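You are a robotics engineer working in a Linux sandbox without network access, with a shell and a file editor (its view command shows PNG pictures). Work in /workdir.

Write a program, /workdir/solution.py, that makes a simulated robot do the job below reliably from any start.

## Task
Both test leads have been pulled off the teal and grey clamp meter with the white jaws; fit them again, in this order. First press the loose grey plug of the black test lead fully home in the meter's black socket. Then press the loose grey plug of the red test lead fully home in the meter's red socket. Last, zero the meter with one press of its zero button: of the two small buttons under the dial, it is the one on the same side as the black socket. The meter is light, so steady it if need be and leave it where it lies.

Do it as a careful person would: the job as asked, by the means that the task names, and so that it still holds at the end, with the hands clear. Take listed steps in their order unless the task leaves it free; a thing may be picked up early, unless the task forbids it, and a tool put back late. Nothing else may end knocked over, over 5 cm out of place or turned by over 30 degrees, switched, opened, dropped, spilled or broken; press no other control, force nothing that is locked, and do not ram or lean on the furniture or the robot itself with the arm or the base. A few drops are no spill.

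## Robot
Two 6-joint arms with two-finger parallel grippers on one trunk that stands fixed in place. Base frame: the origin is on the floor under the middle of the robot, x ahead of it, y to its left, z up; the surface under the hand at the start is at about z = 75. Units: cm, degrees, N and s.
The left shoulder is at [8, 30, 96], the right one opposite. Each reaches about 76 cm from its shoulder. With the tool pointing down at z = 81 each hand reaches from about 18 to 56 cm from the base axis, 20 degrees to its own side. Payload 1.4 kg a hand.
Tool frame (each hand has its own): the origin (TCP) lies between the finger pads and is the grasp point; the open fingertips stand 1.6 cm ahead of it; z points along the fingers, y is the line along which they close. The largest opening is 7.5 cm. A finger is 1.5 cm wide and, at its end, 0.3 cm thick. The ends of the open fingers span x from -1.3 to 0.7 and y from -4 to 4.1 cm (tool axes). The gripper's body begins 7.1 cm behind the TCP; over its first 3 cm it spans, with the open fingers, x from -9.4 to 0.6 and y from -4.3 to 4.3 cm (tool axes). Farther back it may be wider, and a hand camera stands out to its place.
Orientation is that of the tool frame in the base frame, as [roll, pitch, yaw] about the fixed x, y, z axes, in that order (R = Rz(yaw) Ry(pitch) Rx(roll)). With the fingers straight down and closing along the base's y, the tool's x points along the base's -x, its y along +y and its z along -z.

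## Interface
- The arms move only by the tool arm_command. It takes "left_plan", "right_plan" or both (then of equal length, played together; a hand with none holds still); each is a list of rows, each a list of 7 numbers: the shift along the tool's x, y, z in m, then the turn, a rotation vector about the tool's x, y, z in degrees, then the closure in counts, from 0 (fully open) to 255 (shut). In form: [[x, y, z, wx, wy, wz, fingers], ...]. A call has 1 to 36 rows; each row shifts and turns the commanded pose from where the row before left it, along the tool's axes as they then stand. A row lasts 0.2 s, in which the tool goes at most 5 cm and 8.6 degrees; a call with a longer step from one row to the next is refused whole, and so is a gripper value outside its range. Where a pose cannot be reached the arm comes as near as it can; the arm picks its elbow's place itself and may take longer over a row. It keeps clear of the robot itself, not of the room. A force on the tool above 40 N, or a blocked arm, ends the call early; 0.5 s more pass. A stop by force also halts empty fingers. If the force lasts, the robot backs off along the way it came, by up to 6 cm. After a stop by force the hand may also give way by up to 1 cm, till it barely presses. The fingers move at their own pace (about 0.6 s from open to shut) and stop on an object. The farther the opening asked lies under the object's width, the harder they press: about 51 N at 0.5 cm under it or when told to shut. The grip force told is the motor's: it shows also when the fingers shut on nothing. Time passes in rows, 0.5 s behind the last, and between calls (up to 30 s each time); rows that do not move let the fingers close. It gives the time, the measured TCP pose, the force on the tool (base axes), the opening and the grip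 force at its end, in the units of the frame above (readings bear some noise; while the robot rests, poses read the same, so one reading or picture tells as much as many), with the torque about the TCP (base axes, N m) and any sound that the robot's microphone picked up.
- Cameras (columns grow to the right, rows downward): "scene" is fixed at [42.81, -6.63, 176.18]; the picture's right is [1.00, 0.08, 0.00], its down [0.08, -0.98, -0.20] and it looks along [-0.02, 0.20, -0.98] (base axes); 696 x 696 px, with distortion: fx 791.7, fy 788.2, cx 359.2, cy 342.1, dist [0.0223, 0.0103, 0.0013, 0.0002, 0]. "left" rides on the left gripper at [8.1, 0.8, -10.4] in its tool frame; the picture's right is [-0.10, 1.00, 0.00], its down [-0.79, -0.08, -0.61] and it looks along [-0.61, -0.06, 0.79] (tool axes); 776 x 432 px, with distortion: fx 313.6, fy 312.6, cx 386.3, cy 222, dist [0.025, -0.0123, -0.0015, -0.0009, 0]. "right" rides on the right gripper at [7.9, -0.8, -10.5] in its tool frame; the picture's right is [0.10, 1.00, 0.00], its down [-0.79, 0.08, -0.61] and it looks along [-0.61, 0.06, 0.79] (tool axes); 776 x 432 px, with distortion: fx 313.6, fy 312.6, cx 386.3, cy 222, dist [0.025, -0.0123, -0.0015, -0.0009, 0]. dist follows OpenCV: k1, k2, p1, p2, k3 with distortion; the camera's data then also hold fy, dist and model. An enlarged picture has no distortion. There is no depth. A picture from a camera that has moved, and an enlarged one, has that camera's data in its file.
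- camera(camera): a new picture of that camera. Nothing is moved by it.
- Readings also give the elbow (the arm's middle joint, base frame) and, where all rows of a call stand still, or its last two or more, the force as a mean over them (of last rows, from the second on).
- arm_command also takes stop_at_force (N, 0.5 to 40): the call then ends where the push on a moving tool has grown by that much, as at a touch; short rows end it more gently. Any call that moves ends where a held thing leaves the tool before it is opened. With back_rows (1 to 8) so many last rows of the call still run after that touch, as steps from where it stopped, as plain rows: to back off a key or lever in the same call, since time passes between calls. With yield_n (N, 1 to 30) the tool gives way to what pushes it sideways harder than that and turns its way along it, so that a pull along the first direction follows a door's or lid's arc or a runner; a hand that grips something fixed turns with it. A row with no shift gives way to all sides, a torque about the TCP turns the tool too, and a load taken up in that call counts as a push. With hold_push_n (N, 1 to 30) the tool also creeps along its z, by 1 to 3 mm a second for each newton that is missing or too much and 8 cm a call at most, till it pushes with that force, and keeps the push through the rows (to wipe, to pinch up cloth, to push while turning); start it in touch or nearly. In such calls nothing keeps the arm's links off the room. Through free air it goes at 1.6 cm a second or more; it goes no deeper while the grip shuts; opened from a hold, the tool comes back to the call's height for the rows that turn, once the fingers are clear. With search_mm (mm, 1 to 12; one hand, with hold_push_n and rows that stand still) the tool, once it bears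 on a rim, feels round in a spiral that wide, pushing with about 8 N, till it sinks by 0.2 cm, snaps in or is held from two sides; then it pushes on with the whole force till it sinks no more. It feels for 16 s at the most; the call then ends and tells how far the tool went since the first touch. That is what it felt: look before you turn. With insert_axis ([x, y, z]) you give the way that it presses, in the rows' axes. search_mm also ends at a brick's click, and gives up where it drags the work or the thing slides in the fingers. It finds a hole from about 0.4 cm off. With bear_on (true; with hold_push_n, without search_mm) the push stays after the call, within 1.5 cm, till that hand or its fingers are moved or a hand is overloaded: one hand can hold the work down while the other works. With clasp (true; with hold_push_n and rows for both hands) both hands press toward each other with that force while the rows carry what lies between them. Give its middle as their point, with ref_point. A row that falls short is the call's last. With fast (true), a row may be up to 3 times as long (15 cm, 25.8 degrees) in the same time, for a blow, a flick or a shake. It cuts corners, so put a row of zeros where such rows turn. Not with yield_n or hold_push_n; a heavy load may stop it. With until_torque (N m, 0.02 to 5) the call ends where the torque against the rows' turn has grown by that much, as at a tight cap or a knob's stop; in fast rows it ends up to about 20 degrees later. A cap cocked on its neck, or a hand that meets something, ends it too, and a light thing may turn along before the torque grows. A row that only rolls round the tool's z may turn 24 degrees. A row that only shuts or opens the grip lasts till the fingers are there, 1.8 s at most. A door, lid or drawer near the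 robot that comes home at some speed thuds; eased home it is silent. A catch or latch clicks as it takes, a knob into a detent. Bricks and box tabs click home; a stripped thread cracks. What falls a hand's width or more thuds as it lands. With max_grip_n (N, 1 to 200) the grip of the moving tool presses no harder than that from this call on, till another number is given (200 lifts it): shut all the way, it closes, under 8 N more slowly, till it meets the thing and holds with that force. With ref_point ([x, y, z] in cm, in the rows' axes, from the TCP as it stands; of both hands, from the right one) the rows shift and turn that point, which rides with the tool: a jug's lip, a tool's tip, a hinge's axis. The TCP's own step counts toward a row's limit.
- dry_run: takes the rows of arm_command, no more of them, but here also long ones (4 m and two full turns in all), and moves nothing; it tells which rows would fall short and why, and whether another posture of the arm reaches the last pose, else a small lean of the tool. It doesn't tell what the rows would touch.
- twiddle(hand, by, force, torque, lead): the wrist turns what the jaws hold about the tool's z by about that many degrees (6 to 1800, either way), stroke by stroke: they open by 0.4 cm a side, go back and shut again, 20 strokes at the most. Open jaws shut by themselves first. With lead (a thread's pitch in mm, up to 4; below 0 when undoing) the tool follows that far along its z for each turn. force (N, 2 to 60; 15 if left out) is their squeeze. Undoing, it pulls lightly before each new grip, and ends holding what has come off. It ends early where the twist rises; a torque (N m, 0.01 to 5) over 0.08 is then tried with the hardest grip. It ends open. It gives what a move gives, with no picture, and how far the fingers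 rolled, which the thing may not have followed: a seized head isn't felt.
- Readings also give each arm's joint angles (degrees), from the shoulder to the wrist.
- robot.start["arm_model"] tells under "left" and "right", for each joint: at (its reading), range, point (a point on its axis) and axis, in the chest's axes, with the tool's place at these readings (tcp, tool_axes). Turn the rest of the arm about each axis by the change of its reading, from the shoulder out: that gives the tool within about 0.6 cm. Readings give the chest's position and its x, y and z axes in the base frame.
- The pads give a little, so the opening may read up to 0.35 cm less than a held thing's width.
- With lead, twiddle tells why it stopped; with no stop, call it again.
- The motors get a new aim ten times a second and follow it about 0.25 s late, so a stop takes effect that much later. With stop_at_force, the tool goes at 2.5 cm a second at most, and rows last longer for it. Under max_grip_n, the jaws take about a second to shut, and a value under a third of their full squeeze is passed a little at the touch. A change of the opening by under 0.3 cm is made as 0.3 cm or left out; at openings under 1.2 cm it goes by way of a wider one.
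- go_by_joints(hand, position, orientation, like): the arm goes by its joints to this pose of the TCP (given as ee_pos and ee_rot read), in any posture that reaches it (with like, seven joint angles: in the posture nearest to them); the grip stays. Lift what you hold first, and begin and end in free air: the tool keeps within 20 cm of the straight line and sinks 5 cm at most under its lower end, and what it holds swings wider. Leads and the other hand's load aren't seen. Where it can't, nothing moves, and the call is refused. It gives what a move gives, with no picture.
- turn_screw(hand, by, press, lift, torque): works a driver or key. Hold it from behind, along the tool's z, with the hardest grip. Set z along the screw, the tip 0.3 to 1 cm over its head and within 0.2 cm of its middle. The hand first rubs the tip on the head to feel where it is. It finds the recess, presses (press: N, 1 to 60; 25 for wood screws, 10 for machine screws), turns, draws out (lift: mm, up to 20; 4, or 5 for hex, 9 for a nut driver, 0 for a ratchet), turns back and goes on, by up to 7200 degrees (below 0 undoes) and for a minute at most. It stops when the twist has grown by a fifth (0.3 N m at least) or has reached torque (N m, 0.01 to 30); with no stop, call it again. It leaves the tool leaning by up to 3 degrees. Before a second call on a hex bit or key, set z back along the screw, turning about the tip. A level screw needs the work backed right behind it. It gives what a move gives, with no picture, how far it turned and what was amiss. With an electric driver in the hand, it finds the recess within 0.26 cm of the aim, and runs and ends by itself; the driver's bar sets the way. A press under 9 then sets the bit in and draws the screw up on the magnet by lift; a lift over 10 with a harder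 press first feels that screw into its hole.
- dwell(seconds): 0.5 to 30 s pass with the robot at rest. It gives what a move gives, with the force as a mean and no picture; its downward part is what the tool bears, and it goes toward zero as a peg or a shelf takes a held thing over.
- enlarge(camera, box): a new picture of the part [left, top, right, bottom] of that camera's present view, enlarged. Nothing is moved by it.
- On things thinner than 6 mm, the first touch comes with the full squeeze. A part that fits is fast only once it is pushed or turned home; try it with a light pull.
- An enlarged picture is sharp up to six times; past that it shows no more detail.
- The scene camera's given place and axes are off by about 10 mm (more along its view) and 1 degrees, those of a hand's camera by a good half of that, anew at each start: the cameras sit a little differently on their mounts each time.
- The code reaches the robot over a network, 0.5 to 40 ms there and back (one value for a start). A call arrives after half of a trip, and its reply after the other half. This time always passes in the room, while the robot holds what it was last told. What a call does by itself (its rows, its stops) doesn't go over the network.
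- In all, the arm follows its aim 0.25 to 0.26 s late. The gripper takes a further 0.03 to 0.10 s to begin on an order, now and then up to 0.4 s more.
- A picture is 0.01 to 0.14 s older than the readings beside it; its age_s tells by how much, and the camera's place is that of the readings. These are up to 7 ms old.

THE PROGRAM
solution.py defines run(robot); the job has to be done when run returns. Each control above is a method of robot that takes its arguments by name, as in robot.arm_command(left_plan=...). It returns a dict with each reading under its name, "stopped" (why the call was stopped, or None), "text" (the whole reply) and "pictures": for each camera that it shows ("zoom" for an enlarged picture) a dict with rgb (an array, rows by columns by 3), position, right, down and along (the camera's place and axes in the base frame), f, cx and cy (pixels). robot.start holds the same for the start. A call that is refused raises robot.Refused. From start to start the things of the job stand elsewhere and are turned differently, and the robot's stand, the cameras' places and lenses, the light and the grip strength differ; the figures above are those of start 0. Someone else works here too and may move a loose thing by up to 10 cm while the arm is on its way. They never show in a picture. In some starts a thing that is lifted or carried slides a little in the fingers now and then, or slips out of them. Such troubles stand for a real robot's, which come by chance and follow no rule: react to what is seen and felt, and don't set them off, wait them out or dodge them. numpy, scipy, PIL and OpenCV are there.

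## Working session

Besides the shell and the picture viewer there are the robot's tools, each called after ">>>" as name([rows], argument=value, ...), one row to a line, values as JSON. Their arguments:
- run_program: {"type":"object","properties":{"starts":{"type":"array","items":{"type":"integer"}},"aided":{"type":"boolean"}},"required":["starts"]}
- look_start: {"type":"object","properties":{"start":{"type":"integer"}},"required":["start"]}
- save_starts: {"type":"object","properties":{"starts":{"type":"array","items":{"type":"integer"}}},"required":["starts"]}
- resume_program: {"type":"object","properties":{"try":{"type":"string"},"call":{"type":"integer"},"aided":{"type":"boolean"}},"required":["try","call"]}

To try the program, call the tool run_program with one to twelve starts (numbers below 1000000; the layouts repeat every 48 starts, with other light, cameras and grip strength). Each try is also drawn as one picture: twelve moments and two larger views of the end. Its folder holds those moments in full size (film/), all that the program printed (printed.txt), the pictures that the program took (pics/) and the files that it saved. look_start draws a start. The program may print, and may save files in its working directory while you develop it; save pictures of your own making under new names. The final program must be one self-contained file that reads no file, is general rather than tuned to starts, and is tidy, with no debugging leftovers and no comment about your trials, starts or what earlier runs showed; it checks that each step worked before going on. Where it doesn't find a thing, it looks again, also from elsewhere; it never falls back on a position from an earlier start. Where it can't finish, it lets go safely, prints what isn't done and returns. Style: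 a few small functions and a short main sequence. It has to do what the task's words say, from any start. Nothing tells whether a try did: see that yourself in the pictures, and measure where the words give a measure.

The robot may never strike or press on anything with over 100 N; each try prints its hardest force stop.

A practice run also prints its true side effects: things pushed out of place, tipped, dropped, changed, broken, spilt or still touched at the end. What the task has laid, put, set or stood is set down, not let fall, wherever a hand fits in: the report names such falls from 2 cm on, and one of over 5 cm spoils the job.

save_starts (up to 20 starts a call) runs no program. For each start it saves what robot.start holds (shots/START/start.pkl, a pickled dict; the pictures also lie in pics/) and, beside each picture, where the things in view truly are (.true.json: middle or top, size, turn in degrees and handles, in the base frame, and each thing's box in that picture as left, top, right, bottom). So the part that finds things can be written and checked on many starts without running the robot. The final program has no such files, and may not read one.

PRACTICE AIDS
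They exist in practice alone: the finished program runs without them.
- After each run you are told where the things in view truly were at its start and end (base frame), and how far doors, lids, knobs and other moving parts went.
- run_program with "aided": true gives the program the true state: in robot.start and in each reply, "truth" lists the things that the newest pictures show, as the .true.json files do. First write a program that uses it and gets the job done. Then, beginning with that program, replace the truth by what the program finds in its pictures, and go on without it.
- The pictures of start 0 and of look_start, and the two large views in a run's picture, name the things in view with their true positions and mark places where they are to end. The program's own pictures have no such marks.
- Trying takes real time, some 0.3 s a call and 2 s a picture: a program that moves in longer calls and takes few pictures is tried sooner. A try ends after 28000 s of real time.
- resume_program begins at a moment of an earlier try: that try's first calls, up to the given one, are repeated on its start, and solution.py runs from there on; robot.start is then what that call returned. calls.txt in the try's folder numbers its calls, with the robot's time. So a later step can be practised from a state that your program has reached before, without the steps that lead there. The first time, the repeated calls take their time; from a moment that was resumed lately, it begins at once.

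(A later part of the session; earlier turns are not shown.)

```bash
cd /workdir; cat dev/p4_arm.py; cat dev/hook.py; cat dev/s.sh
```

```text
# ---------------------------------------------------------------- the arms

SHOULDER = {"left": np.array([6.0, 30, 96]), "right": np.array([6.0, -30, 96])}
OTHER = {"left": "right", "right": "left"}
LINKS, HAND, WRIST_BEND = np.array([26.39, 25.22, 7.39]), np.array([4.4, 0, 16.72]), 13.78
LIMITS = np.array([[-120, -80, 0, -84, -80, -113], [120, 100, 150, 84, 80, 113]])
PLAY = np.array([0.7, 1.6, 1.2, 1.6, 1.4, 1.2])
STIFFNESS = np.array([1.4, 1.35, 1.35, 0.135, 0.135, 0.1])
DOWN = np.diag([-1.0, 1, -1])
TIP, LENS = np.array([0.69, 0, 1.45]), np.array([8, 0, -10.4])
HOVER = 6.0
TRUNK = [(np.eye(4), (-50, -60, 0), (18, 60, 86.2), 0)] + [(frame(place), -96 * Z, 0 * Z, 8) for place in SHOULDER.values()]


def tool(origin, heading, tilt=0.0, roll=0.0):
    """A pose with the fingers down, leaning by tilt toward heading, that is, away from the hand's camera."""
    return frame(origin, spin(heading, Z) @ spin(tilt, -Y) @ spin(roll, X) @ DOWN)


def heading_of(T):
    return bearing(np.cross(T[..., :3, 1], Z))


def joints_of(side, T):
    """Swing, shoulder, elbow, and the wrist's pitch, yaw and roll for a tool pose; the elbow is 0 if out of reach."""
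    upper, fore, short = LINKS
    wrist = apply(T, -HAND) - SHOULDER[side]
    R = spin(bearing(wrist), -Z) @ T[..., :3, :3]
    pitch, yaw = np.arctan2(R[..., 0, 2], R[..., 2, 2]) % (2 * np.pi), np.arcsin(np.clip(R[..., 1, 2], -1, 1))
    out, up = norm(wrist[..., :2], axis=-1) - 2 - short * np.sin(pitch), wrist[..., 2] - short * np.cos(pitch)
    elbow = np.arccos(np.clip((out ** 2 + up ** 2 - upper ** 2 - fore ** 2) / (2 * upper * fore), -1, 1))
    shoulder = np.arctan2(out, up) - np.arctan2(fore * np.sin(elbow), upper + fore * np.cos(elbow))
    bend, roll = pitch - shoulder - elbow - np.radians(WRIST_BEND), np.arctan2(R[..., 1, 0], R[..., 1, 1])
    return np.stack([bearing(wrist), *np.degrees([shoulder, elbow, bend, yaw, roll])], -1)


def skeleton(side, joints):
    """The elbow and the two joints of the wrist."""
    slopes = np.cumsum(joints[..., 1:4] + WRIST_BEND * Z, -1)
    return apply(frame(SHOULDER[side], spin(joints[..., 0], Z)), np.cumsum(spin(slopes, Y) @ Z * LINKS[:, None], -2) + 2 * X)


def pose_at(side, joints):
    R = spin(joints[..., 0], Z) @ spin(joints[..., 1:4].sum(-1) + WRIST_BEND, Y) @ spin(joints[..., 4], -X) @ spin(joints[..., 5], Z)
    return frame(skeleton(side, joints)[..., 2, :] + R @ HAND, R)


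def levers(side, T, point):
    """How a point of the tool moves for a degree of each joint."""
    joints = joints_of(side, T)
    return 10 * (apply(pose_at(side, joints + 0.1 * np.eye(6)), point) - apply(pose_at(side, joints), point))


def trunk_room(T):
    return clearance(balls(apply(T, [(7.8, 0, -11), (-3.9, 0, -6.4), (-1.6, 0, -1.1)]), (1.5, 5.2, 2.6)), TRUNK)


def leeway(side, T):
    """Degrees to the nearest joint limit, or their like to full stretch and to the trunk; the camera meets the forearm before the wrist's own limit."""
    q = joints_of(side, T)
    stretch = 195 * (0.992 - np.cos(np.radians(q[..., 2] / 2)))
    return np.min([np.minimum(q - LIMITS[0], LIMITS[1] - q).min(-1), stretch, 72 + abs(q[..., 5]) / 4 - q[..., 3], 3 * trunk_room(T) - 3], 0)


def roomy_shift(side, T, shift):
    """This shift of the tool, with as much of a shift aside as the joints ask."""
    asides = block((-1, -0.5, 0, 0.5, 1), (-1, -0.5, 0, 0.5, 1), (0,)) * 0.7 * norm(shift)
    return shift + asides[(leeway(side, shifted(T, shift + asides)).clip(max=8) - norm(asides, axis=1)).argmax()]


def hover(side, T, height=HOVER):
    """Above a tool pose, and back from it as it leans, so that the camera has the place in sight; where there is no room for that, it leans less."""
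    overs = np.array([shifted(over, roomy_shift(side, over, height * Z - 4 * over[:3, 2] * [1, 1, 0])) for over in T @ frame(R=spin(np.array([0, 10, 20]), Y))])
    x, _, z = (apply(inv(overs), T[:3, 3]) - LENS).T
    return overs[(leeway(side, overs).clip(max=8) + 70 * (-x / z).clip(max=0.29) - (0, 2, 4)).argmax()]


def between(A, B, share):
    step = turn_of(A[:3, :3].T @ B[:3, :3])
    return frame(A[:3, 3] + np.multiply.outer(share, B[:3, 3] - A[:3, 3]), A[:3, :3] @ spin(share, step))


def steps(A, B, length, rotation=6.0):
    count = max(norm(B[:3, 3] - A[:3, 3]) / length, degrees_between(A, B) / rotation, 1e-6)
    return list(between(A, B, np.linspace(0, 1, int(np.ceil(count)) + 1)[1:]))


def paced(path, length, rotation):
    """Poses along a path, evenly spaced by at most length and rotation, with a gentle start and end."""
    sizes = np.maximum(norm(np.diff(path[:, :3, 3], axis=0), axis=1) / length, degrees_between(path[1:], path[:-1]) / rotation) + 1e-6
    ends = np.cumsum([0, *sizes])
    paces = np.cumsum([0.4] + [1] * int(ends[-1]) + [0.5, 0.2])
    places = np.interp(paces * ends[-1] / paces[-1], ends, np.arange(len(ends))).clip(0, len(sizes) - 1e-9)
    return [between(path[int(place)], path[int(place) + 1], place % 1) for place in places]


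def route(side, A, B):
    """The way from one pose to another by the joints, clear of the trunk and never lower than the straight way."""
    start, end = joints_of(side, np.array([A, B]))
    shares = np.linspace(0, 1, int(abs(end - start).max() / 2) + 3)[1:-1]
    path = pose_at(side, start + shares[:, None] * (end - start))
    path[:, 2, 3] = np.maximum(path[:, 2, 3], A[2, 3] + shares * (B[2, 3] - A[2, 3]))
    path[:, 0, 3] += np.maximum(0, min(2.5, trunk_room(A), trunk_room(B)) - trunk_room(path))
    return np.array([A, *path, B])


class Arm(Camera):
    """One arm with its camera: `aim` is the commanded pose, `pose` the one that is read, `held` that of a plug in the fingers,
    and `drift` and `lean` how things lie for this arm, compared with what the scene camera shows."""

    def __init__(self, link, side):
        super().__init__(link, side)
        self.side, self.outward, self.opening = side, np.sign(SHOULDER[side][1]), 7.5
        self.mount, self.calibrated, self.senses, self.drift, self.lean = np.eye(4), False, np.ones(6), np.zeros(3), np.eye(3)
        self.way = self.colour = self.held = self.taken = self.awaited = None
        self.aim = self.tool_pose(link.start)
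        self.lens = inv(self.aim) @ self.told
        self.read(link.start)

    def tool_pose(self, reply):
        return frame(reply[self.side + "_ee_pos"], Rotation.from_euler("xyz", reply[self.side + "_ee_rot"], degrees=True).as_matrix())

    def read(self, reply):
        self.reply, self.pose, self.gap = reply, self.tool_pose(reply), reply[self.side + "_finger_gap"]
        self.told, self.fix = self.pose @ self.lens, self.pose @ self.mount @ inv(self.pose)
        self.hidden = [apply(self.pose, part) for part in finger_parts(self.gap).values()]

    def plan(self, poses):
        path, closure = np.array([self.aim, *poses]), int(np.clip(round(255 * (1 - self.opening / 7.5)), 0, 255))
        return {self.side + "_plan": [[*map(float, step[:3, 3] / 100), *map(float, turn_of(step[:3, :3])), closure] for step in inv(path[:-1]) @ path[1:]]}

    def play(self, poses, **options):
        """Run through poses, one row each."""
        if self.awaited:
            need(self.awaited not in self.link.sounds, "the awaited sound has come")
            need("pop" not in self.link.sounds, "a plug has come out")
        for first in range(0, len(poses), 36):
            self.read(self.link.call("arm_command", **self.plan(poses[first:first + 36]), **options))
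            stopped, short = self.reply["stopped"], "short by" in self.reply["text"]
            self.aim = self.pose if stopped or short else poses[first:first + 36][-1]
            need(not stopped, f"the {self.side} arm has {stopped}")
            need(not short or norm((poses[-1] - self.pose)[:3, 3]) < 4 and degrees_between(poses[-1], self.pose) < 12, "a pose is out of reach")

    def until(self, sound, action):
        """Do something, but move no more once the sound is heard; tells whether it was."""
        self.awaited, self.link.sounds = sound, self.link.sounds.replace(sound, "")
        try:
            action()
        except Trouble:
            if sound not in self.link.sounds:
                raise
        finally:
            self.awaited = None
        return sound in self.link.sounds

    def slide(self, shift, length=1.5):
        self.play(steps(self.aim, shifted(self.aim, shift), length))

    def travel(self, goal, length=4.0):
        self.play(paced(route(self.side, self.aim, goal), length, 2 * length))
        if norm(self.aim[:3, 3] - self.pose[:3, 3]) > 3.5 or degrees_between(self.aim, self.pose) > 9:
            self.aim = self.pose

    def rise(self, shift):
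        """Go up by a shift, and by as much more as the hand has been bearing down."""
        self.slide(roomy_shift(self.side, self.aim, shift) + max(0, self.pose[2, 3] - self.aim[2, 3] - 0.5) * Z)

    def settle(self, goal, way):
        """Come to rest at goal with every joint's friction taken up as for going on along way."""
        aim = self.aim @ inv(self.pose) @ goal
        joints, further = joints_of(self.side, np.array([aim, shifted(aim, way)]))
        rates = further - joints + [0.15, 0.06, 0.15, -0.06, 0, 0.5]
        self.way, self.senses = way, np.sign(rates - 0.3 * np.sign(rates[0]) * np.eye(6)[4])
        before = pose_at(self.side, joints - self.senses * PLAY)
        above = shifted(before, min(0, (self.aim - before)[:3, 3] @ way + 1) * way)
        self.play(steps(self.aim, above, 1.5) + steps(above, before, 1.5) + [before, *between(before, aim, np.array([0.4, 0.7, 0.9, 1, 1]))])

    def nudge(self, shift, length=0.5):
        """Shift the fingertips after settling, without turning any joint back."""
        joints = joints_of(self.side, self.aim)
        trials = pose_at(self.side, joints + np.diag(self.senses))
        effects = np.hstack([apply(trials, TIP) - apply(self.aim, TIP), 0.035 * turn_of(trials[:, :3, :3] @ self.aim[:3, :3].T)])
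        goal = pose_at(self.side, joints + self.senses * nnls(effects.T, np.append(shift, np.zeros(3)))[0])
        self.play(steps(self.aim, goal, length) + [goal])

    def grip(self, opening):
        self.opening = opening
        self.play([self.aim] * 3)

    def release(self):
        """Open a little, and back off the way the hand came."""
        self.colour = self.held = None
        if self.opening == 0 and self.gap > 0.2:
            self.grip(min(7.5, 1.2 * self.gap + 0.6))
        if self.way is not None:
            way, self.way, start = self.way, None, self.pose
            self.slide(-(HOVER - 1) * way, 1.0)
            for _ in range(2):
                gone = (start - self.pose)[:3, 3] @ way
                if gone < HOVER - 1:
                    self.rise((gone - HOVER) * way)

    def withdraw(self, pose):
        """Open wide and go back over an earlier pose, which sheds a lead that has wound round a finger since."""
        self.grip(7.5)
        self.travel(shifted(pose, roomy_shift(self.side, pose, 3 * Z)))

    def press(self, point, force):
        """Bear straight down with a point of the tool, winding each joint up by as much as it gives under that force; then ease off."""
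        aim, joints = joints_of(self.side, np.array([self.aim, self.pose]))
        wound = joints - force * levers(self.side, self.pose, point)[:, 2] / np.radians(100) / STIFFNESS
        self.play(list(pose_at(self.side, np.vstack([np.linspace(aim, wound, 20)[1:], [wound] * 3, np.linspace(wound, joints, 12)[1:]]))))

    def advance(self, spot, beyond):
        """Bring the fingertips on to a spot, aiming somewhat beyond it."""
        for _ in range(2):
            miss = spot - apply(self.pose, TIP)
            if miss @ self.way > 0.2:
                self.nudge(miss + beyond * self.way, 0.3)

    def tap(self, spot):
        """Bring the fingertips near a spot in small steps, then lower them in tiny ones by the shoulder alone, so that they do not skid."""
        for _ in range(8):
            miss = spot - apply(self.pose, TIP)
            if miss @ self.way > 0.5:
                self.nudge(miss - max(miss @ self.way - 0.3, 0.38) * self.way)
        for _ in range(36):
            self.play([self.dipped(self.aim, 0.1)])

    def flinch(self):
        """Snatch the fingertips up by the shoulder alone, so that they do not scrape."""
        self.play(steps(self.aim, self.dipped(self.pose, -7), 14, 25), fast=True)

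    def dipped(self, pose, degrees):
        return pose_at(self.side, joints_of(self.side, pose) + degrees * np.eye(6)[1])

    def calibrate(self):
        """Find how the camera sits on its mount from the fingertips it shows, over a few backgrounds if need be."""
        self.opening, fits = 2.6, []
        for x, y, heading in ((33, 20, -30), (30, 12, -50), (38, 10, -30), (28, 26, 0)):
            if all(share < 0.85 for share, _ in fits):
                self.travel(tool((x, y * self.outward, 91), heading * self.outward, 5))
                self.fix, self.hidden = np.eye(4), []
                view = self.look(apply(self.pose, block((-1, 0.7), (-1.3, 1.3), (-0.5, 1.45))), 1.8)
                starts = self.pose @ frame(np.array([0 * X, 0.8 * X, -0.8 * X, 0.6 * Y, -0.6 * Y]))
                pose, share, _ = best_fit(view, finger_model(self.gap), starts, (1.0, 0.8, 0.5, 0.3, 0.2, 0.1, 0.05),
                                          slack=(1, 1, 1, 0.3, 0.3, 0.3), prior=self.pose)
                fits.append((share, inv(pose) @ self.pose))
        self.mount, self.calibrated = max(fits, key=lambda pair: pair[0])[1], True


# ================= development hook
import pickle as _pickle, time as _time, traceback as _tb
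np.set_printoptions(precision=2, suppress=True, linewidth=200)
_LOG=[]; _TXT=[]; _S={'t':0,'n':0,'view':None}; _LIMIT=globals().get('_LIMIT',620)
class _Late(Exception): pass
def _say(*a): _TXT.append(f"{_S['n']:3d} {_S['t']:5.1f} "+' '.join(str(x) for x in a))
def print(*a): _say('PRINT',*a)
def _pp(T): return f"{T[:3,3]} z{T[:3,2]} h{bearing(T[:3,0]):.0f}"
def _tl(T): return f"h{heading_of(T):.0f} t{np.degrees(np.arcsin(-T[2,0])):.0f} r{np.degrees(np.arcsin(T[2,1])):.0f}"
class _Robot:
    def __init__(s,r): s.r=r; s.start=r.start; s.Refused=r.Refused
    def __getattr__(s,name):
        def call(**k):
            if _S['t']>_LIMIT: raise _Late()
            rep=getattr(s.r,name)(**k); _S['n']+=1; _S['t']=rep.get('time_s',_S['t']); _S['reply']=rep
            if rep.get('stopped'): _say('STOPPED',rep['stopped'])
            if rep.get('heard'): _say('HEARD',rep['heard'])
            if name=='arm_command':
                odd=[l for l in rep['text'].split('\n') if l.strip() and 'joints allow' not in l and 'stops so far' not in l and not l.startswith(('left_','right_','time_s','chest','heard','It is shown','pictures'))]
                if odd: _say('  text',' / '.join(odd)[:260])
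            return rep
        return call
def _wrap(owner,name,after,before=None):
    f=owner[name] if isinstance(owner,dict) else getattr(owner,name)
    def g(*a,**k):
        if before: before(*a,**k)
        r=f(*a,**k)
        if after: after(r,*a,**k)
        return r
    if isinstance(owner,dict): owner[name]=g
    else: setattr(owner,name,g)
def _look(v,cam,*a):
    p=dict(_S['reply']['pictures']['zoom']); p['rgb']=cv2.imencode('.jpg',p['rgb'],[1,93])[1]
    v.log=dict(tag='view',riders=v.riders,n=_S['n'],cam=cam.name,pic=p,cast=cam.cast,fix=cam.fix,hidden=v.hidden,pose=getattr(cam,'pose',None),gap=getattr(cam,'gap',None),fits=[]); _LOG.append(v.log)
def _kind(model):
    return 'meter' if model is meter_model else next((c for c in PLUGS if any(cell.cell_contents is PLUGS[c] for cell in model.__closure__)),'finger')
def _best(r,view,model,guesses,*a,**k):
    view.log['hidden']=view.hidden; view.log['fits'].append((_kind(model),r[0],float(r[1]),float(r[2]),guesses[0]))
    _say(' fit',view.log['cam'],_kind(model),_pp(r[0]),f'{r[1]:.2f} {r[2]:.0f} moved',r[0][:3,3]-guesses[0][:3,3],f'{degrees_between(r[0],guesses[0]):.0f}')
def _play(r,arm,poses,**k):
    _say('  move',arm.side[0],len(poses),arm.pose[:3,3],_tl(arm.pose),'lag',arm.aim[:3,3]-arm.pose[:3,3],'F',np.array(arm.reply[arm.side+'_force']),'gap',arm.gap,f'lee{leeway(arm.side,arm.aim):.0f}')
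    _LOG.append(dict(tag='move',n=_S['n'],side=arm.side,aim=arm.aim,pose=arm.pose))
_G=globals()
_wrap(Camera,'look',_look); _wrap(_G,'best_fit',_best); _wrap(Arm,'play',_play)
_wrap(Arm,'calibrate',lambda r,arm:_say('MOUNT',arm.side,arm.mount[:3,3]))
_wrap(Arm,'press',lambda r,arm,p,f:_say('PRESS',f))
_wrap(Arm,'tap',None,lambda *a:_say('TAP'))
_wrap(Target,'follow',lambda r,t:t.arm.colour and t.thing is THE_METER and _say('  base',(inv(t.pose)@t.arm.pose@t.arm.held)[:3,3]-SOCKETS[t.arm.colour]))
_wrap(Arm,'nudge',None,lambda arm,shift,*a:_say(' nudge',shift))
_wrap(Arm,'settle',None,lambda arm,goal,way:_say(' settle',apply(goal,TIP)-apply(arm.pose,TIP),f'{degrees_between(goal,arm.pose):.1f}'))
_wrap(Bench,'rehearse',lambda r,*a:_say('REHEARSE',r,_S['reply']['text'][:170]))
_wrap(Bench,'survey',lambda r,b:_say('SURVEY',_pp(b.meter),list(b.seated),b.zeroed))
_wrap(Bench,'find_plug',lambda r,b,c:_say('PLUG',c,_pp(r[0]),'anchor',r[1].anchor[:2],f'free {r[1].free:.0f} ease {r[1].ease:.0f} lacks {lacking(c,r[1]):.0f} spots {len(b.spots)}'+' CROSSED'*bool(r[1].crossed)))
_wrap(_G,'reach_for',lambda r,*a:_say('GRASP',r[1].side,r[1].sequel,_pp(r[0].pose),f'cost {r[1].cost:.1f} flip {int(r[1].tool[0,0]>0)}',_tl(r[0].pose@r[1].tool),f'right {degrees_between(r[1].tool,r[1].shut):.0f}'))
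_wrap(_G,'take',lambda r,t,*a:_say('TAKEN',t.arm.gap))
_wrap(_G,'carry',lambda r,*a:_say('CARRY yaw',round(bearing(r[1][:3,0])),f'sl{angle(r[1][:3,2],Z):.0f}',_tl(r[0].arm.pose)))
def _ins(r,bench,meter,seat): _say('INSERT',r)
_wrap(_G,'insert',_ins)
for _n in ('draw_lead','hand_over','lay_down','zero_meter','put_back'): _wrap(_G,_n,lambda r,*a,_n=_n:_say('DONE',_n),lambda *a,_n=_n:_say('BEGIN',_n))
_run=run
def run(robot):
    if robot.start['time_s']>0:
        for sd,y in (('left',30),('right',-30)): rep=robot.go_by_joints(hand=sd,position=[39.8,y,88.5],orientation=[180,0,180])
        pics={c:robot.camera(camera=c)['pictures'][c] for c in ('scene','left','right')}
        robot=_Robot(robot); robot.start=dict(rep,pictures=pics); robot.r.Refused
        try: _run(robot); _say('END')
        except _Late: _say('LATE')
        except Exception: _say('CRASH',_tb.format_exc())
        _pickle.dump(_LOG,open('log.pkl','wb')); open('log.txt','w').write('\n'.join(_TXT)+'\n'); return
    try: _run(_Robot(robot)); _say('END')
    except _Late: _say('LATE')
    except Exception: _say('CRASH',_tb.format_exc())
    finally:
        _pickle.dump(_LOG,open('log.pkl','wb')); open('log.txt','w').write('\n'.join(_TXT)+'\n')
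# summary of a run's log
for d in "$@"; do echo "== $d"; grep -E '^ *[0-9]+ +[0-9.]+ [A-Z]|  text|File|Error' runs/$d/log.txt | grep -v -E 'MOUNT|text stops so far|text stopped in|HEARD snap|REHEARSE True|DONE|BEGIN zero|TAP' | sed -E 's/  */ /g; s/z\[[^]]*\] (h-?[0-9]+ )(\[.*)?/\1/; s/anchor \[[^]]*\] //; s/free inf //; s/lacks -inf //; s/spots [0-9]+//; s/Starting this step again/AGAIN/; s/^ ?([0-9]+) [0-9.]+ /\1 /' | awk '{if($2=="PRESS"||$2=="TAKEN"||$2=="INSERT"||$2=="HEARD"||$2=="CARRY"||$2=="END"||$2=="BEGIN"){printf " | %s",$0}else printf "\n%s",$0}END{print ""}' | cut -c1-${W:-260} | head -${N:-40}; done
```

```bash
cd /workdir; W=300 N=70 sh dev/s.sh 037_start207 037_start237 037_start233 | grep -v -E 'REHEARSE|SURVEY'
```

```text
== 037_start207

22 PLUG black [42.66 19.76 75.02] h-115 ease -71 
27 GRASP right seat [44.15 17.52 74.97] h-115 cost 18.2 flip 1 h65 t40 r-1 right 0 | 37 TAKEN 0.99 | 44 CARRY yaw -168 sl0 h10 t35 r-6 | 69 PRESS 17 | 74 INSERT True
88 PLUG red [44.41 5.09 75.01] h-28 free 12 ease 143 lacks 5 
90 GRASP right seat [45.7 2.92 75.29] h-27 cost 29.8 flip 0 h-27 t45 r-2 right 0 | 96 TAKEN 0.96 | 98 BEGIN draw_lead
103 text left hand out of reach, approached as far as the arm can: row 7 (row 7: the arm is stretched; short by 1.0 cm and 1.0 degrees)
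103 PRINT AGAIN: a pose is out of reach.
106 text left hand out of reach, approached as far as the arm can: row 3 (row 3: the arm would meet the other arm; short by 2.9 cm and 0.0 degrees)
106 PRINT While letting go, a pose is out of reach.
107 text left hand out of reach, approached as far as the arm can: row 1 (row 1: the arm would meet the other arm; short by 1.3 cm and 0.0 degrees)
107 PRINT While letting go, a pose is out of reach.
108 text left hand out of reach, approached as far as the arm can: row 1 (row 1: the arm would meet the other arm; short by 1.3 cm and 0.0 degrees)
108 PRINT While letting go, a pose is out of reach. | 108 BEGIN lay_down
109 text right hand out of reach, approached as far as the arm can: row 1 (row 1: the arm would meet the other arm; short by 1.3 cm and 0.0 degrees)
109 PRINT While letting go, a pose is out of reach. | 109 BEGIN lay_down
111 text right hand out of reach, approached as far as the arm can: row 2 (row 2: the arm would meet the other arm; short by 0.3 cm and 5.0 degrees)
111 PRINT While letting go, a pose is out of reach. | 111 BEGIN lay_down
113 text right hand out of reach, approached as far as the arm can: row 2 (row 2: the arm would meet the other arm; short by 0.8 cm and 6.0 degrees)
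113 PRINT While letting go, a pose is out of reach.
115 text right hand out of reach, approached as far as the arm can: row 1 (row 1: the arm would meet the other arm; short by 0.9 cm and 0.0 degrees)
115 PRINT While letting go, a pose is out of reach.
117 text right hand out of reach, approached as far as the arm can: row 1 (row 1: the arm would meet the other arm; short by 1.4 cm and 0.0 degrees)
117 PRINT While letting go, a pose is out of reach.
118 text right hand out of reach, approached as far as the arm can: row 1 (row 1: the arm would meet the other arm; short by 1.4 cm and 0.0 degrees)
118 PRINT While letting go, a pose is out of reach.
119 text right hand out of reach, approached as far as the arm can: row 1 (row 1: the arm would meet the other arm; short by 1.3 cm and 0.0 degrees)
119 PRINT While letting go, a pose is out of reach.
120 text left hand out of reach, approached as far as the arm can: row 1 (row 1: the arm would meet the other arm; short by 0.8 cm and 0.0 degrees)
120 PRINT AGAIN: a pose is out of reach.
121 text left hand out of reach, approached as far as the arm can: row 1 (row 1: the arm would meet the other arm; short by 1.5 cm and 0.0 degrees)
121 PRINT While letting go, a pose is out of reach.
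122 text left hand out of reach, approached as far as the arm can: row 1 (row 1: the arm would meet the other arm; short by 1.5 cm and 0.0 degrees)
122 PRINT While letting go, a pose is out of reach.
123 text left hand out of reach, approached as far as the arm can: row 1 (row 1: the arm would meet the other arm; short by 1.5 cm and 0.0 degrees)
123 PRINT While letting go, a pose is out of reach.
124 text right hand out of reach, approached as far as the arm can: row 1 (row 1: the arm would meet the other arm; short by 1.3 cm and 0.0 degrees)
124 PRINT While letting go, a pose is out of reach.
125 text right hand out of reach, approached as far as the arm can: row 1 (row 1: the arm would meet the other arm; short by 1.4 cm and 0.0 degrees)
125 PRINT While letting go, a pose is out of reach.
126 text right hand out of reach, approached as far as the arm can: row 1 (row 1: the arm would meet the other arm; short by 1.4 cm and 0.0 degrees)
126 PRINT While letting go, a pose is out of reach.
127 text left hand out of reach, approached as far as the arm can: row 1 (row 1: the arm would meet the other arm; short by 1.4 cm and 0.0 degrees)
127 PRINT AGAIN: a pose is out of reach.
128 text left hand out of reach, approached as far as the arm can: row 1 (row 1: the arm would meet the other arm; short by 1.5 cm and 0.0 degrees)
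128 PRINT While letting go, a pose is out of reach.
129 text left hand out of reach, approached as far as the arm can: row 1 (row 1: the arm would meet the other arm; short by 1.5 cm and 0.0 degrees)
129 PRINT While letting go, a pose is out of reach.
130 text left hand out of reach, approached as far as the arm can: row 1 (row 1: the arm would meet the other arm; short by 1.5 cm and 0.0 degrees)
130 PRINT While letting go, a pose is out of reach.
131 text right hand out of reach, approached as far as the arm can: row 1 (row 1: the arm would meet the other arm; short by 1.3 cm and 0.0 degrees)
131 PRINT While letting go, a pose is out of reach.
132 text right hand out of reach, approached as far as the arm can: row 1 (row 1: the arm would meet the other arm; short by 1.4 cm and 0.0 degrees)
132 PRINT While letting go, a pose is out of reach.
133 text right hand out of reach, approached as far as the arm can: row 1 (row 1: the arm would meet the other arm; short by 1.3 cm and 0.0 degrees)
133 PRINT While letting go, a pose is out of reach.
134 text left hand out of reach, approached as far as the arm can: row 1 (row 1: the arm would meet the other arm; short by 1.5 cm and 0.0 degrees)
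134 PRINT AGAIN: a pose is out of reach.
135 text left hand out of reach, approached as far as the arm can: row 1 (row 1: the arm would meet the other arm; short by 1.4 cm and 0.0 degrees)
135 PRINT While letting go, a pose is out of reach.
136 text left hand out of reach, approached as far as the arm can: row 1 (row 1: the arm would meet the other arm; short by 1.5 cm and 0.0 degrees)
136 PRINT While letting go, a pose is out of reach.
137 text left hand out of reach, approached as far as the arm can: row 1 (row 1: the arm would meet the other arm; short by 1.5 cm and 0.0 degrees)
137 PRINT While letting go, a pose is out of reach.
138 text right hand out of reach, approached as far as the arm can: row 1 (row 1: the arm would meet the other arm; short by 1.3 cm and 0.0 degrees)
138 PRINT While letting go, a pose is out of reach.
139 text right hand out of reach, approached as far as the arm can: row 1 (row 1: the arm would meet the other arm; short by 1.3 cm and 0.0 degrees)
139 PRINT While letting go, a pose is out of reach.
140 text right hand out of reach, approached as far as the arm can: row 1 (row 1: the arm would meet the other arm; short by 1.4 cm and 0.0 degrees)
== 037_start237

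22 PLUG black [35.75 -8.02 75.01] h9 ease -154 
27 GRASP right lay down [33.87 -8.72 74.9 ] h11 cost 39.1 flip 0 h11 t7 r-1 right 0 | 34 TAKEN 0.97
37 PRINT AGAIN: the plug has to be put down and taken anew. | 38 BEGIN lay_down
60 PLUG black [40.95 5.81 75.54] h-70 ease -89 
62 GRASP left hand over [38.48 3.66 75.46] h-71 cost 26.6 flip 0 h-77 t14 r-19 right 0 | 70 TAKEN 0.5 | 73 BEGIN hand_over
76 PRINT AGAIN: the plug has turned in the fingers. | 77 BEGIN lay_down
136 PLUG black [ 39.89 -11.99 75.54] h165 ease 32 
138 PRINT AGAIN: the plug is not where it was.
161 PLUG black [ 39.88 -11.99 75.54] h177 ease 20 
163 PRINT AGAIN: the plug is not where it was.
187 PLUG black [ 39.88 -11.99 75.54] h171 ease 24 
189 PRINT AGAIN: the plug is not where it was.
210 PLUG black [63.78 -9.91 75.18] h96 free 4 ease -49 lacks 13 
212 PRINT AGAIN: the plug is not where it was.
236 PLUG black [ 39.88 -11.98 75.54] h173 ease 22 
238 PRINT AGAIN: the plug is not where it was.
262 PLUG black [ 39.89 -11.99 75.54] h166 ease 27 
264 PRINT AGAIN: the plug is not where it was.
287 PLUG black [ 39.88 -11.98 75.54] h162 ease 30 
288 LATE
== 037_start233

22 PLUG black [52.83 7.13 75.02] h-133 free 8 ease -64 lacks 19 
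24 GRASP right seat [50.23 7.73 76.5 ] h-137 cost 12.1 flip 1 h43 t37 r2 right 0 | 33 TAKEN 0.98 | 35 BEGIN draw_lead
60 PRINT AGAIN: the other hand has no room to steady the meter. | 60 BEGIN lay_down
82 PLUG black [47.39 9.5 75. ] h-128 free 10 ease -65 lacks 22 
84 GRASP right seat [44.27 9.59 76.66] h-131 cost 17.8 flip 1 h49 t31 r3 right 0 | 90 TAKEN 0.98 | 92 BEGIN draw_lead
114 PRINT AGAIN: the other hand has no room to steady the meter. | 114 BEGIN lay_down
134 PLUG black [40.45 9.29 75.38] h-173 ease 20 
136 GRASP left lay down [38.01 8.61 74.88] h-172 cost 70.3 flip 1 h7 t6 r-10 right 0 | 142 TAKEN 0.6
144 PRINT AGAIN: the plug has turned in the fingers. | 144 BEGIN lay_down
166 PLUG black [49.5 5.78 75.62] h162 ease 26 
168 GRASP right hand over [47.15 6.87 76.55] h158 cost 31.2 flip 1 h-21 t35 r10 right 0 | 184 TAKEN 0.53 | 187 BEGIN hand_over
193 PRINT AGAIN: the plug is not where it was. | 195 BEGIN lay_down
215 PLUG black [43.5 7.28 75.34] h-180 ease 15 
219 GRASP left hand over [41.51 7.08 75.13] h-165 cost 29.4 flip 1 h15 t26 r0 right 0 | 231 TAKEN 0.58 | 234 BEGIN hand_over
239 PRINT AGAIN: the target is out of reach. | 241 BEGIN lay_down
266 PLUG black [51.75 5.41 75.21] h142 ease 42 
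```

```bash
cd /workdir; W=300 N=70 sh dev/s.sh 037_start212 037_start192 037_start197 | grep -v -E 'REHEARSE|SURVEY'
```

```text
== 037_start212

22 PLUG black [41.63 0.87 75.17] h86 ease 78 
24 GRASP right seat [42.43 1.66 75.51] h92 cost 9.5 flip 0 h97 t17 r-9 right 0 | 31 TAKEN 0.99 | 38 CARRY yaw 84 sl0 h65 t44 r-1 | 54 PRESS 17 | 59 INSERT True
73 PLUG red [44.72 -3.89 75.05] h-46 ease -66 
75 PRINT AGAIN: the plug is not where it was.
87 PLUG red [44.72 -3.9 75.05] h-46 ease -66 
89 GRASP right seat [44.27 -3.92 75.07] h-41 cost 30.2 flip 0 h-41 t27 r0 right 0 | 98 TAKEN 0.97 | 105 CARRY yaw -6 sl0 h-20 t39 r-1 | 128 HEARD click, click, click | 129 HEARD click | 135 HEARD click | 140 HEARD click | 149 HEARD click | 153 HEARD click
153 PRINT Lifting the plug again: it does not snap home. | 154 INSERT False | 158 CARRY yaw 54 sl0 h53 t33 r-3 | 171 PRESS 17 | 215 PRESS 17 | 219 PRESS 22
223 STOPPED stopped in row 22 (right hand): the arm was blocked; the commanded pose is now the measured one
223 PRINT Lifting the plug again: the right arm has stopped in row 22 (right hand): the arm was blocked; the commanded pose is now the measured one. | 224 INSERT False
224 PRINT AGAIN: the plug is not in yet. | 224 BEGIN lay_down
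247 PLUG red [39.96 3.28 75.05] h-16 ease -120 
249 GRASP left seat [40.59 2.74 75.01] h-13 cost 46.3 flip 0 h-13 t40 r1 right 0 | 255 TAKEN 0.97 | 262 CARRY yaw -12 sl4 h-35 t61 r-2
298 PRINT Lifting the plug again: the meter is not where it was. | 299 INSERT False | 303 CARRY yaw 6 sl4 h-17 t58 r-5 | 322 PRESS 17 | 354 PRESS 17 | 380 PRESS 17
384 PRINT Lifting the plug again: it does not snap home. | 385 INSERT False
385 PRINT AGAIN: the plug is not in yet. | 385 BEGIN lay_down
408 PLUG red [36.13 5.54 75.05] h-41 ease -99 
410 GRASP right seat [37.09 6.72 75.74] h-36 cost 18.5 flip 1 h143 t40 r-9 right 0 | 417 TAKEN 0.97 | 427 CARRY yaw -114 sl4 h44 t28 r1 | 443 PRESS 17 | 448 INSERT True
463 LATE
== 037_start192

22 PLUG black [39.07 14.51 75.01] h32 ease 34 
24 GRASP right seat [38.79 14.14 74.81] h35 cost 8.6 flip 0 h35 t38 r-3 right 0 | 33 TAKEN 0.99 | 40 CARRY yaw 84 sl0 h79 t41 r1 | 56 PRESS 17 | 61 INSERT True
75 PLUG red [39.9 6.75 75.05] h61 ease 2 
77 GRASP left seat [39.64 5.48 75.88] h60 cost 19.5 flip 1 h-120 t40 r1 right 10 | 85 TAKEN 0.99 | 92 CARRY yaw -174 sl4 h-6 t34 r-2 | 105 PRESS 17 | 155 PRESS 17 | 158 PRESS 22 | 161 PRESS 26
162 PRINT Lifting the plug again: it does not snap home. | 163 INSERT False | 170 CARRY yaw 180 sl4 h-12 t35 r-5 | 183 PRESS 17
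212 PRINT Lifting the plug again: the plug has turned in the fingers. | 213 INSERT False
213 PRINT AGAIN: the plug is not in yet. | 213 BEGIN lay_down
234 PLUG red [44.82 1.55 75.14] h129 ease -47 
236 GRASP right seat [42.85 1.53 75.24] h134 cost 19.2 flip 1 h-45 t38 r6 right 10 | 247 TAKEN 0.99 | 254 CARRY yaw -120 sl0 h56 t29 r-2 | 270 PRESS 17 | 275 INSERT True
== 037_start197

24 PLUG black [54.41 17.04 75.04] h-176 ease -26 
26 GRASP left seat [52.7 16.58 75.32] h-178 cost 15.0 flip 1 h3 t45 r4 right 0 | 33 TAKEN 0.99 | 40 CARRY yaw 126 sl0 h-23 t42 r-5 | 54 PRESS 17 | 74 PRESS 17 | 79 INSERT True
93 PLUG red [36.13 -2.61 75.04] h169 ease 4 
95 GRASP right seat [34.16 -1.37 75.39] h167 cost 36.4 flip 1 h-13 t42 r0 right 0 | 101 TAKEN 0.96
104 STOPPED stopped in row 5 (right hand): the held thing left the tool; the commanded pose is now the measured one
104 PRINT AGAIN: the right arm has stopped in row 5 (right hand): the held thing left the tool; the commanded pose is now the measured one.
118 PLUG red [35.67 -2.51 75.08] h176 ease -0 
120 GRASP left lay down [34.02 -3.13 75.25] h173 cost 65.6 flip 1 h-7 t8 r1 right 10 | 126 TAKEN 0.96
129 PRINT AGAIN: the plug has to be put down and taken anew. | 129 BEGIN lay_down
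151 PLUG red [35.93 2.06 75.09] h-176 ease -14 
153 GRASP right lay down [33.56 3.08 75.58] h-180 cost 74.7 flip 1 h0 t7 r1 right 10 | 159 TAKEN 0.96
162 PRINT AGAIN: the plug has to be put down and taken anew. | 162 BEGIN lay_down
186 PLUG red [ 35.1 -11.53 75.07] h167 ease 20 
188 GRASP left lay down [ 33.51 -12.47 75.34] h163 cost 89.2 flip 1 h-18 t14 r-4 right 0 | 194 TAKEN 0.96
197 PRINT AGAIN: the plug has to be put down and taken anew. | 197 BEGIN lay_down
220 PLUG red [35.62 -6.49 75.05] h-166 ease -10 
222 GRASP right lay down [33.95 -5.32 75.18] h-168 cost 92.7 flip 1 h12 t7 r4 right 0
230 PRINT AGAIN: the fingers did not shut on the plug alone.
250 PLUG red [36.15 -6.13 75.05] h-157 ease -16  CROSSED
252 GRASP right seat [33.93 -5.28 75.61] h-161 cost 44.9 flip 1 h20 t42 r6 right 0 | 260 TAKEN 0.99 | 267 CARRY yaw -174 sl0 h29 t33 r-6 | 283 PRESS 17 | 288 INSERT True
```

```bash
cd /workdir; grep -n -B12 -A3 'HEARD.*click' runs/037_start192/log.txt | cut -c1-200 | tail -60; ls runs/037_start192; cat runs/037_start192/printed.txt | head -30
```

```text
440-293 438.3  fit left meter [54.26 -1.33 80.3 ] z[-0.09  0.09  0.99] h-5 0.56 138 moved [-0.01  0.12  0.05] 0
441-293 438.3  fit left meter [54.26 -1.34 80.3 ] z[-0.09  0.09  0.99] h-5 0.54 132 moved [-0.01  0.12  0.05] 0
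442-294 438.3  fit left meter [54.27 -1.36 80.31] z[-0.08  0.09  0.99] h-5 0.73 234 moved [0.   0.1  0.06] 0
443-294 438.3 TAP
444-294 438.3  nudge [ 0.02 -0.01 -0.29]
445-295 442.5   move l 2 [57.06 -0.2  82.55] h-115 t23 r29 lag [-0.08  0.08 -0.77] F [-0.4 -0.4  2.4] gap 0.0 lee19
446-296 443.2   move l 1 [56.96 -0.21 82.3 ] h-115 t23 r29 lag [-0.    0.1  -0.62] F [-7.4  4.1  1. ] gap 0.0 lee19
447-297 443.9   move l 1 [57.   -0.17 82.32] h-115 t23 r29 lag [-0.06  0.08 -0.74] F [-1.2 -0.3  1.9] gap 0.0 lee19
448-298 444.7   move l 1 [57.   -0.16 82.22] h-115 t23 r29 lag [-0.08  0.08 -0.74] F [-1.7  0.6  2.3] gap 0.0 lee19
449-299 445.4   move l 1 [57.01 -0.16 82.2 ] h-115 t23 r29 lag [-0.12  0.09 -0.82] F [0.2 0.4 2.1] gap 0.0 lee19
450-300 446.2   move l 1 [56.98 -0.16 82.19] h-115 t23 r29 lag [-0.11  0.1  -0.91] F [-2.5  0.9  1.8] gap 0.0 lee19
451-301 446.9   move l 1 [56.99 -0.15 82.19] h-115 t23 r29 lag [-0.14  0.1  -1.01] F [-2.3  0.1  1.7] gap 0.0 lee19
452:302 447.6 HEARD click
453-302 447.6   move l 1 [57.   -0.15 82.13] h-115 t23 r29 lag [-0.18  0.11 -1.05] F [-6.7  1.7  1.8] gap 0.0 lee19
454:303 448.5 HEARD click
455-303 448.5   move l 1 [57.78 -0.51 88.46] h-115 t22 r35 lag [ 0.34 -0.22  0.74] F [ 9.9 -3.3 -1. ] gap 0.0 lee20
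456-303 448.5 DONE zero_meter
457-304 450.2   move l 6 [57.43 -0.04 92.83] h-115 t22 r35 lag [ 0.28 -0.21  1.33] F [-1.5 -0.5 -3.1] gap 0.0 lee16
calls.txt
film
film.png
log.pkl
log.txt
pics
printed.txt
solution.py
```

```bash
cd /workdir; awk '$1>=98 && $1<=156' runs/037_start212/log.txt | cut -c1-190 | grep -v ' fit right red' | head -150
```

```text
 98 154.3   move r 3 [44.05 -3.55 77.15] h-41 t28 r1 lag [-0.25 -0.22 -0.7 ] F [-2.  -1.3  1.6] gap 0.97 lee31
 98 154.3 TAKEN 0.97
 99 155.4   move r 3 [44.34 -4.62 78.99] h-41 t27 r-1 lag [0.36 0.08 0.86] F [-1.8 -1.5 -3.4] gap 0.97 lee29
101 156.9   move r 4 [45.66 -5.67 83.37] h-41 t28 r-1 lag [0.3  0.04 0.96] F [-2.8 -1.1 -3.5] gap 0.97 lee24
103 159.0   move r 7 [56.27 -6.91 85.  ] h-20 t39 r-1 lag [ 0.33 -0.13 -0.34] F [-7.  -3.1 -0.2] gap 0.97 lee17
104 159.0  fit right meter [60.82 -7.73 77.93] z[0.04 0.06 1.  ] h-15 0.82 216 moved [ 0.74 -0.52 -0.19] 8
105 159.0 CARRY yaw -6 sl0 h-20 t39 r-1
105 159.0  settle [ 4.11 -1.63 -2.93] 14.9
106 169.6   move r 11 [60.86 -8.57 82.31] h-6 t38 r-6 lag [-0.09 -0.07 -0.54] F [-1.3 -1.5  0.8] gap 0.96 lee9
108 169.6  fit right meter [60.9  -7.81 78.06] z[0.03 0.06 1.  ] h-15 0.80 210 moved [ 0.08 -0.08  0.13] 1
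108 169.6   base [0.25 0.07 2.14]
108 169.6  nudge [-0.38 -0.08 -1.24]
109 172.3   move r 4 [60.95 -8.48 81.55] h-7 t39 r-6 lag [-0.56 -0.23 -1.04] F [-6.9 -4.1  3. ] gap 0.96 lee11
111 172.3  fit right meter [60.95 -7.84 78.02] z[0.03 0.06 1.  ] h-15 0.76 182 moved [ 0.05 -0.03 -0.04] 0
111 172.3   base [0.34 0.23 1.43]
111 172.3  nudge [-0.48 -0.16 -0.52]
112 175.0   move r 3 [60.98 -8.54 81.37] h-8 t40 r-6 lag [-1.05 -0.31 -1.38] F [0.2 1.  1.3] gap 0.96 lee12
114 175.0  fit right meter [60.94 -7.82 78.02] z[0.03 0.06 1.  ] h-15 0.81 181 moved [-0.01  0.02 -0.  ] 0
114 175.0   base [0.41 0.21 1.24]
114 175.0  nudge [-0.54 -0.1  -0.34]
115 178.3   move r 3 [60.72 -8.43 81.35] h-8 t40 r-8 lag [-1.29 -0.47 -1.72] F [4.4 2.7 2. ] gap 0.96 lee12
117 178.3  fit right meter [60.88 -7.76 78.  ] z[0.04 0.07 1.  ] h-15 0.81 180 moved [-0.06  0.06 -0.02] 0
117 178.3   base [0.28 0.14 1.24]
117 178.3  nudge [-0.38 -0.09 -0.34]
118 181.0   move r 3 [60.72 -8.39 81.12] h-9 t41 r-8 lag [-1.65 -0.58 -1.83] F [4.7 3.  2.8] gap 0.96 lee13
120 181.0  fit right meter [60.87 -7.76 78.  ] z[0.04 0.06 1.  ] h-15 0.81 174 moved [-0.01 -0.    0.  ] 0
120 181.0   base [0.3  0.17 1.02]
120 181.0  nudge [-0.4  -0.1  -0.12]
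121 183.7   move r 2 [60.32 -8.5  80.85] h-9 t41 r-10 lag [-1.63 -0.51 -1.71] F [-0.3 -0.2  1.4] gap 0.97 lee13
123 183.7  fit right meter [60.82 -7.68 77.98] z[0.05 0.07 1.  ] h-15 0.74 136 moved [-0.05  0.09 -0.02] 0
123 183.7   base [ 0.09 -0.16  0.73]
123 183.7  nudge [-0.14  0.1  -1.01]
124 187.1   move r 5 [60.38 -8.47 80.71] h-10 t42 r-10 lag [-1.83 -0.44 -2.58] F [ 0.1 -0.2  4.5] gap 0.96 lee14
124 187.1  nudge [-0.21  0.07 -0.87]
125 188.6   move r 5 [60.49 -8.35 80.66] h-10 t43 r-10 lag [-2.14 -0.49 -3.41] F [ 0.5 -0.3  4.4] gap 0.96 lee14
127 188.6  fit right meter [60.86 -7.63 77.9 ] z[0.05 0.07 1.  ] h-15 0.71 128 moved [ 0.03  0.05 -0.08] 0
127 188.6   base [0.2  0.   0.66]
128 191.4 HEARD click, click, click
128 191.4   move r 4 [59.66 -8.67 80.59] h-10 t41 r-11 lag [-1.31 -0.17 -1.34] F [2.9 0.8 1.1] gap 0.97 lee14
128 191.4  settle [0.8  0.46 1.41] 7.7
129 193.9 HEARD click
129 193.9   move r 10 [59.77 -8.49 81.85] h-5 t33 r-6 lag [-0.42 -0.04 -1.2 ] F [ 0.2 -0.8  2.2] gap 0.96 lee8
131 193.9  fit right meter [60.88 -7.6  78.03] z[0.03 0.06 1.  ] h-15 0.76 154 moved [0.02 0.03 0.13] 1
131 193.9   base [-0.32 -0.24  1.47]
131 193.9  nudge [ 0.32  0.1  -0.63]
132 196.9   move r 3 [60.14 -8.34 81.41] h-5 t34 r-6 lag [-0.49 -0.1  -1.4 ] F [-0.3  0.   2. ] gap 0.97 lee8
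134 196.9  fit right meter [60.95 -7.65 78.03] z[0.03 0.06 1.  ] h-15 0.74 153 moved [ 0.07 -0.06  0.01] 0
134 196.9   base [-0.02  0.05  1.04]
134 196.9  nudge [-0.08 -0.16 -1.34]
135 199.7 HEARD click
135 199.7   move r 6 [60.34 -8.46 81.03] h-6 t35 r-7 lag [-0.77 -0.13 -2.37] F [3.  3.4 6.1] gap 0.97 lee9
135 199.7  nudge [-0.3  -0.02 -0.96]
136 201.3   move r 5 [60.6  -8.28 80.73] h-6 t37 r-6 lag [-1.34 -0.33 -3.05] F [1.6 2.1 6. ] gap 0.97 lee10
138 201.3  fit right meter [61.38 -7.79 77.94] z[0.03 0.06 1.  ] h-15 0.75 146 moved [ 0.43 -0.13 -0.09] 0
138 201.3   base [0.05 0.35 0.47]
139 204.1   move r 4 [60.56 -8.29 80.86] h-6 t36 r-6 lag [-1.3  -0.32 -1.18] F [8.1 4.8 0.6] gap 0.97 lee9
139 204.1  settle [-0.11 -0.24  1.46] 2.9
140 206.6 HEARD click
140 206.6   move r 10 [59.51 -8.76 81.94] h-6 t33 r-4 lag [-0.25 -0.14 -0.78] F [ 0.3 -0.7  1.2] gap 0.97 lee9
142 206.6  fit right meter [61.19 -7.54 78.01] z[0.03 0.05 1.  ] h-15 0.82 156 moved [-0.19  0.25  0.07] 1
142 206.6   base [-0.75 -0.63  1.48]
142 206.6  settle [0.78 0.45 0.49] 2.9
143 210.8   move r 9 [60.15 -8.38 82.09] h-5 t35 r-4 lag [-0.17 -0.08 -0.46] F [1.5 0.7 0.8] gap 0.97 lee10
145 210.8  fit right meter [61.3  -7.62 78.04] z[0.03 0.06 1.  ] h-15 0.80 175 moved [ 0.11 -0.08  0.03] 0
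145 210.8   base [-0.31 -0.    1.7 ]
145 210.8  nudge [ 0.19 -0.12 -0.82]
146 213.7   move r 3 [60.25 -8.45 81.47] h-6 t35 r-4 lag [-0.09 -0.12 -0.67] F [-4.  -2.5  0.9] gap 0.97 lee10
148 213.7  fit right meter [61.32 -7.64 78.02] z[0.03 0.06 1.  ] h-15 0.79 165 moved [ 0.02 -0.02 -0.02] 0
148 213.7   base [-0.16 -0.07  1.09]
148 213.7  nudge [ 0.05 -0.05 -1.36]
149 216.4 HEARD click
149 216.4   move r 6 [60.48 -8.36 80.96] h-6 t36 r-4 lag [-0.28 -0.26 -1.54] F [-1.1  0.7  3.4] gap 0.97 lee10
149 216.4  nudge [-0.2  -0.15 -0.85]
150 217.7   move r 4 [60.73 -8.41 80.71] h-6 t37 r-5 lag [-0.73 -0.35 -2.15] F [2.2 1.4 4.4] gap 0.97 lee12
152 217.7  fit right meter [61.61 -7.78 77.96] z[0.03 0.06 1.  ] h-15 0.76 138 moved [ 0.29 -0.14 -0.06] 0
152 217.7   base [0.02 0.28 0.43]
153 220.2 HEARD click
153 220.2   move r 4 [60.67 -8.44 80.91] h-6 t37 r-5 lag [-0.67 -0.32 -0.35] F [-0.1  0.8  0.8] gap 0.97 lee11
153 220.2 PRINT Lifting the plug again: it does not snap home.
154 221.5   move r 4 [59.72 -8.82 85.34] h-6 t34 r-6 lag [0.28 0.06 1.22] F [-0.7  0.  -2.9] gap 0.97 lee6
154 221.5 INSERT False
156 225.5   move r 13 [ 58.71 -10.9   84.08] h53 t33 r-3 lag [0.08 0.18 0.87] F [-4.  -1.3 -1.9] gap 0.97 lee16
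```

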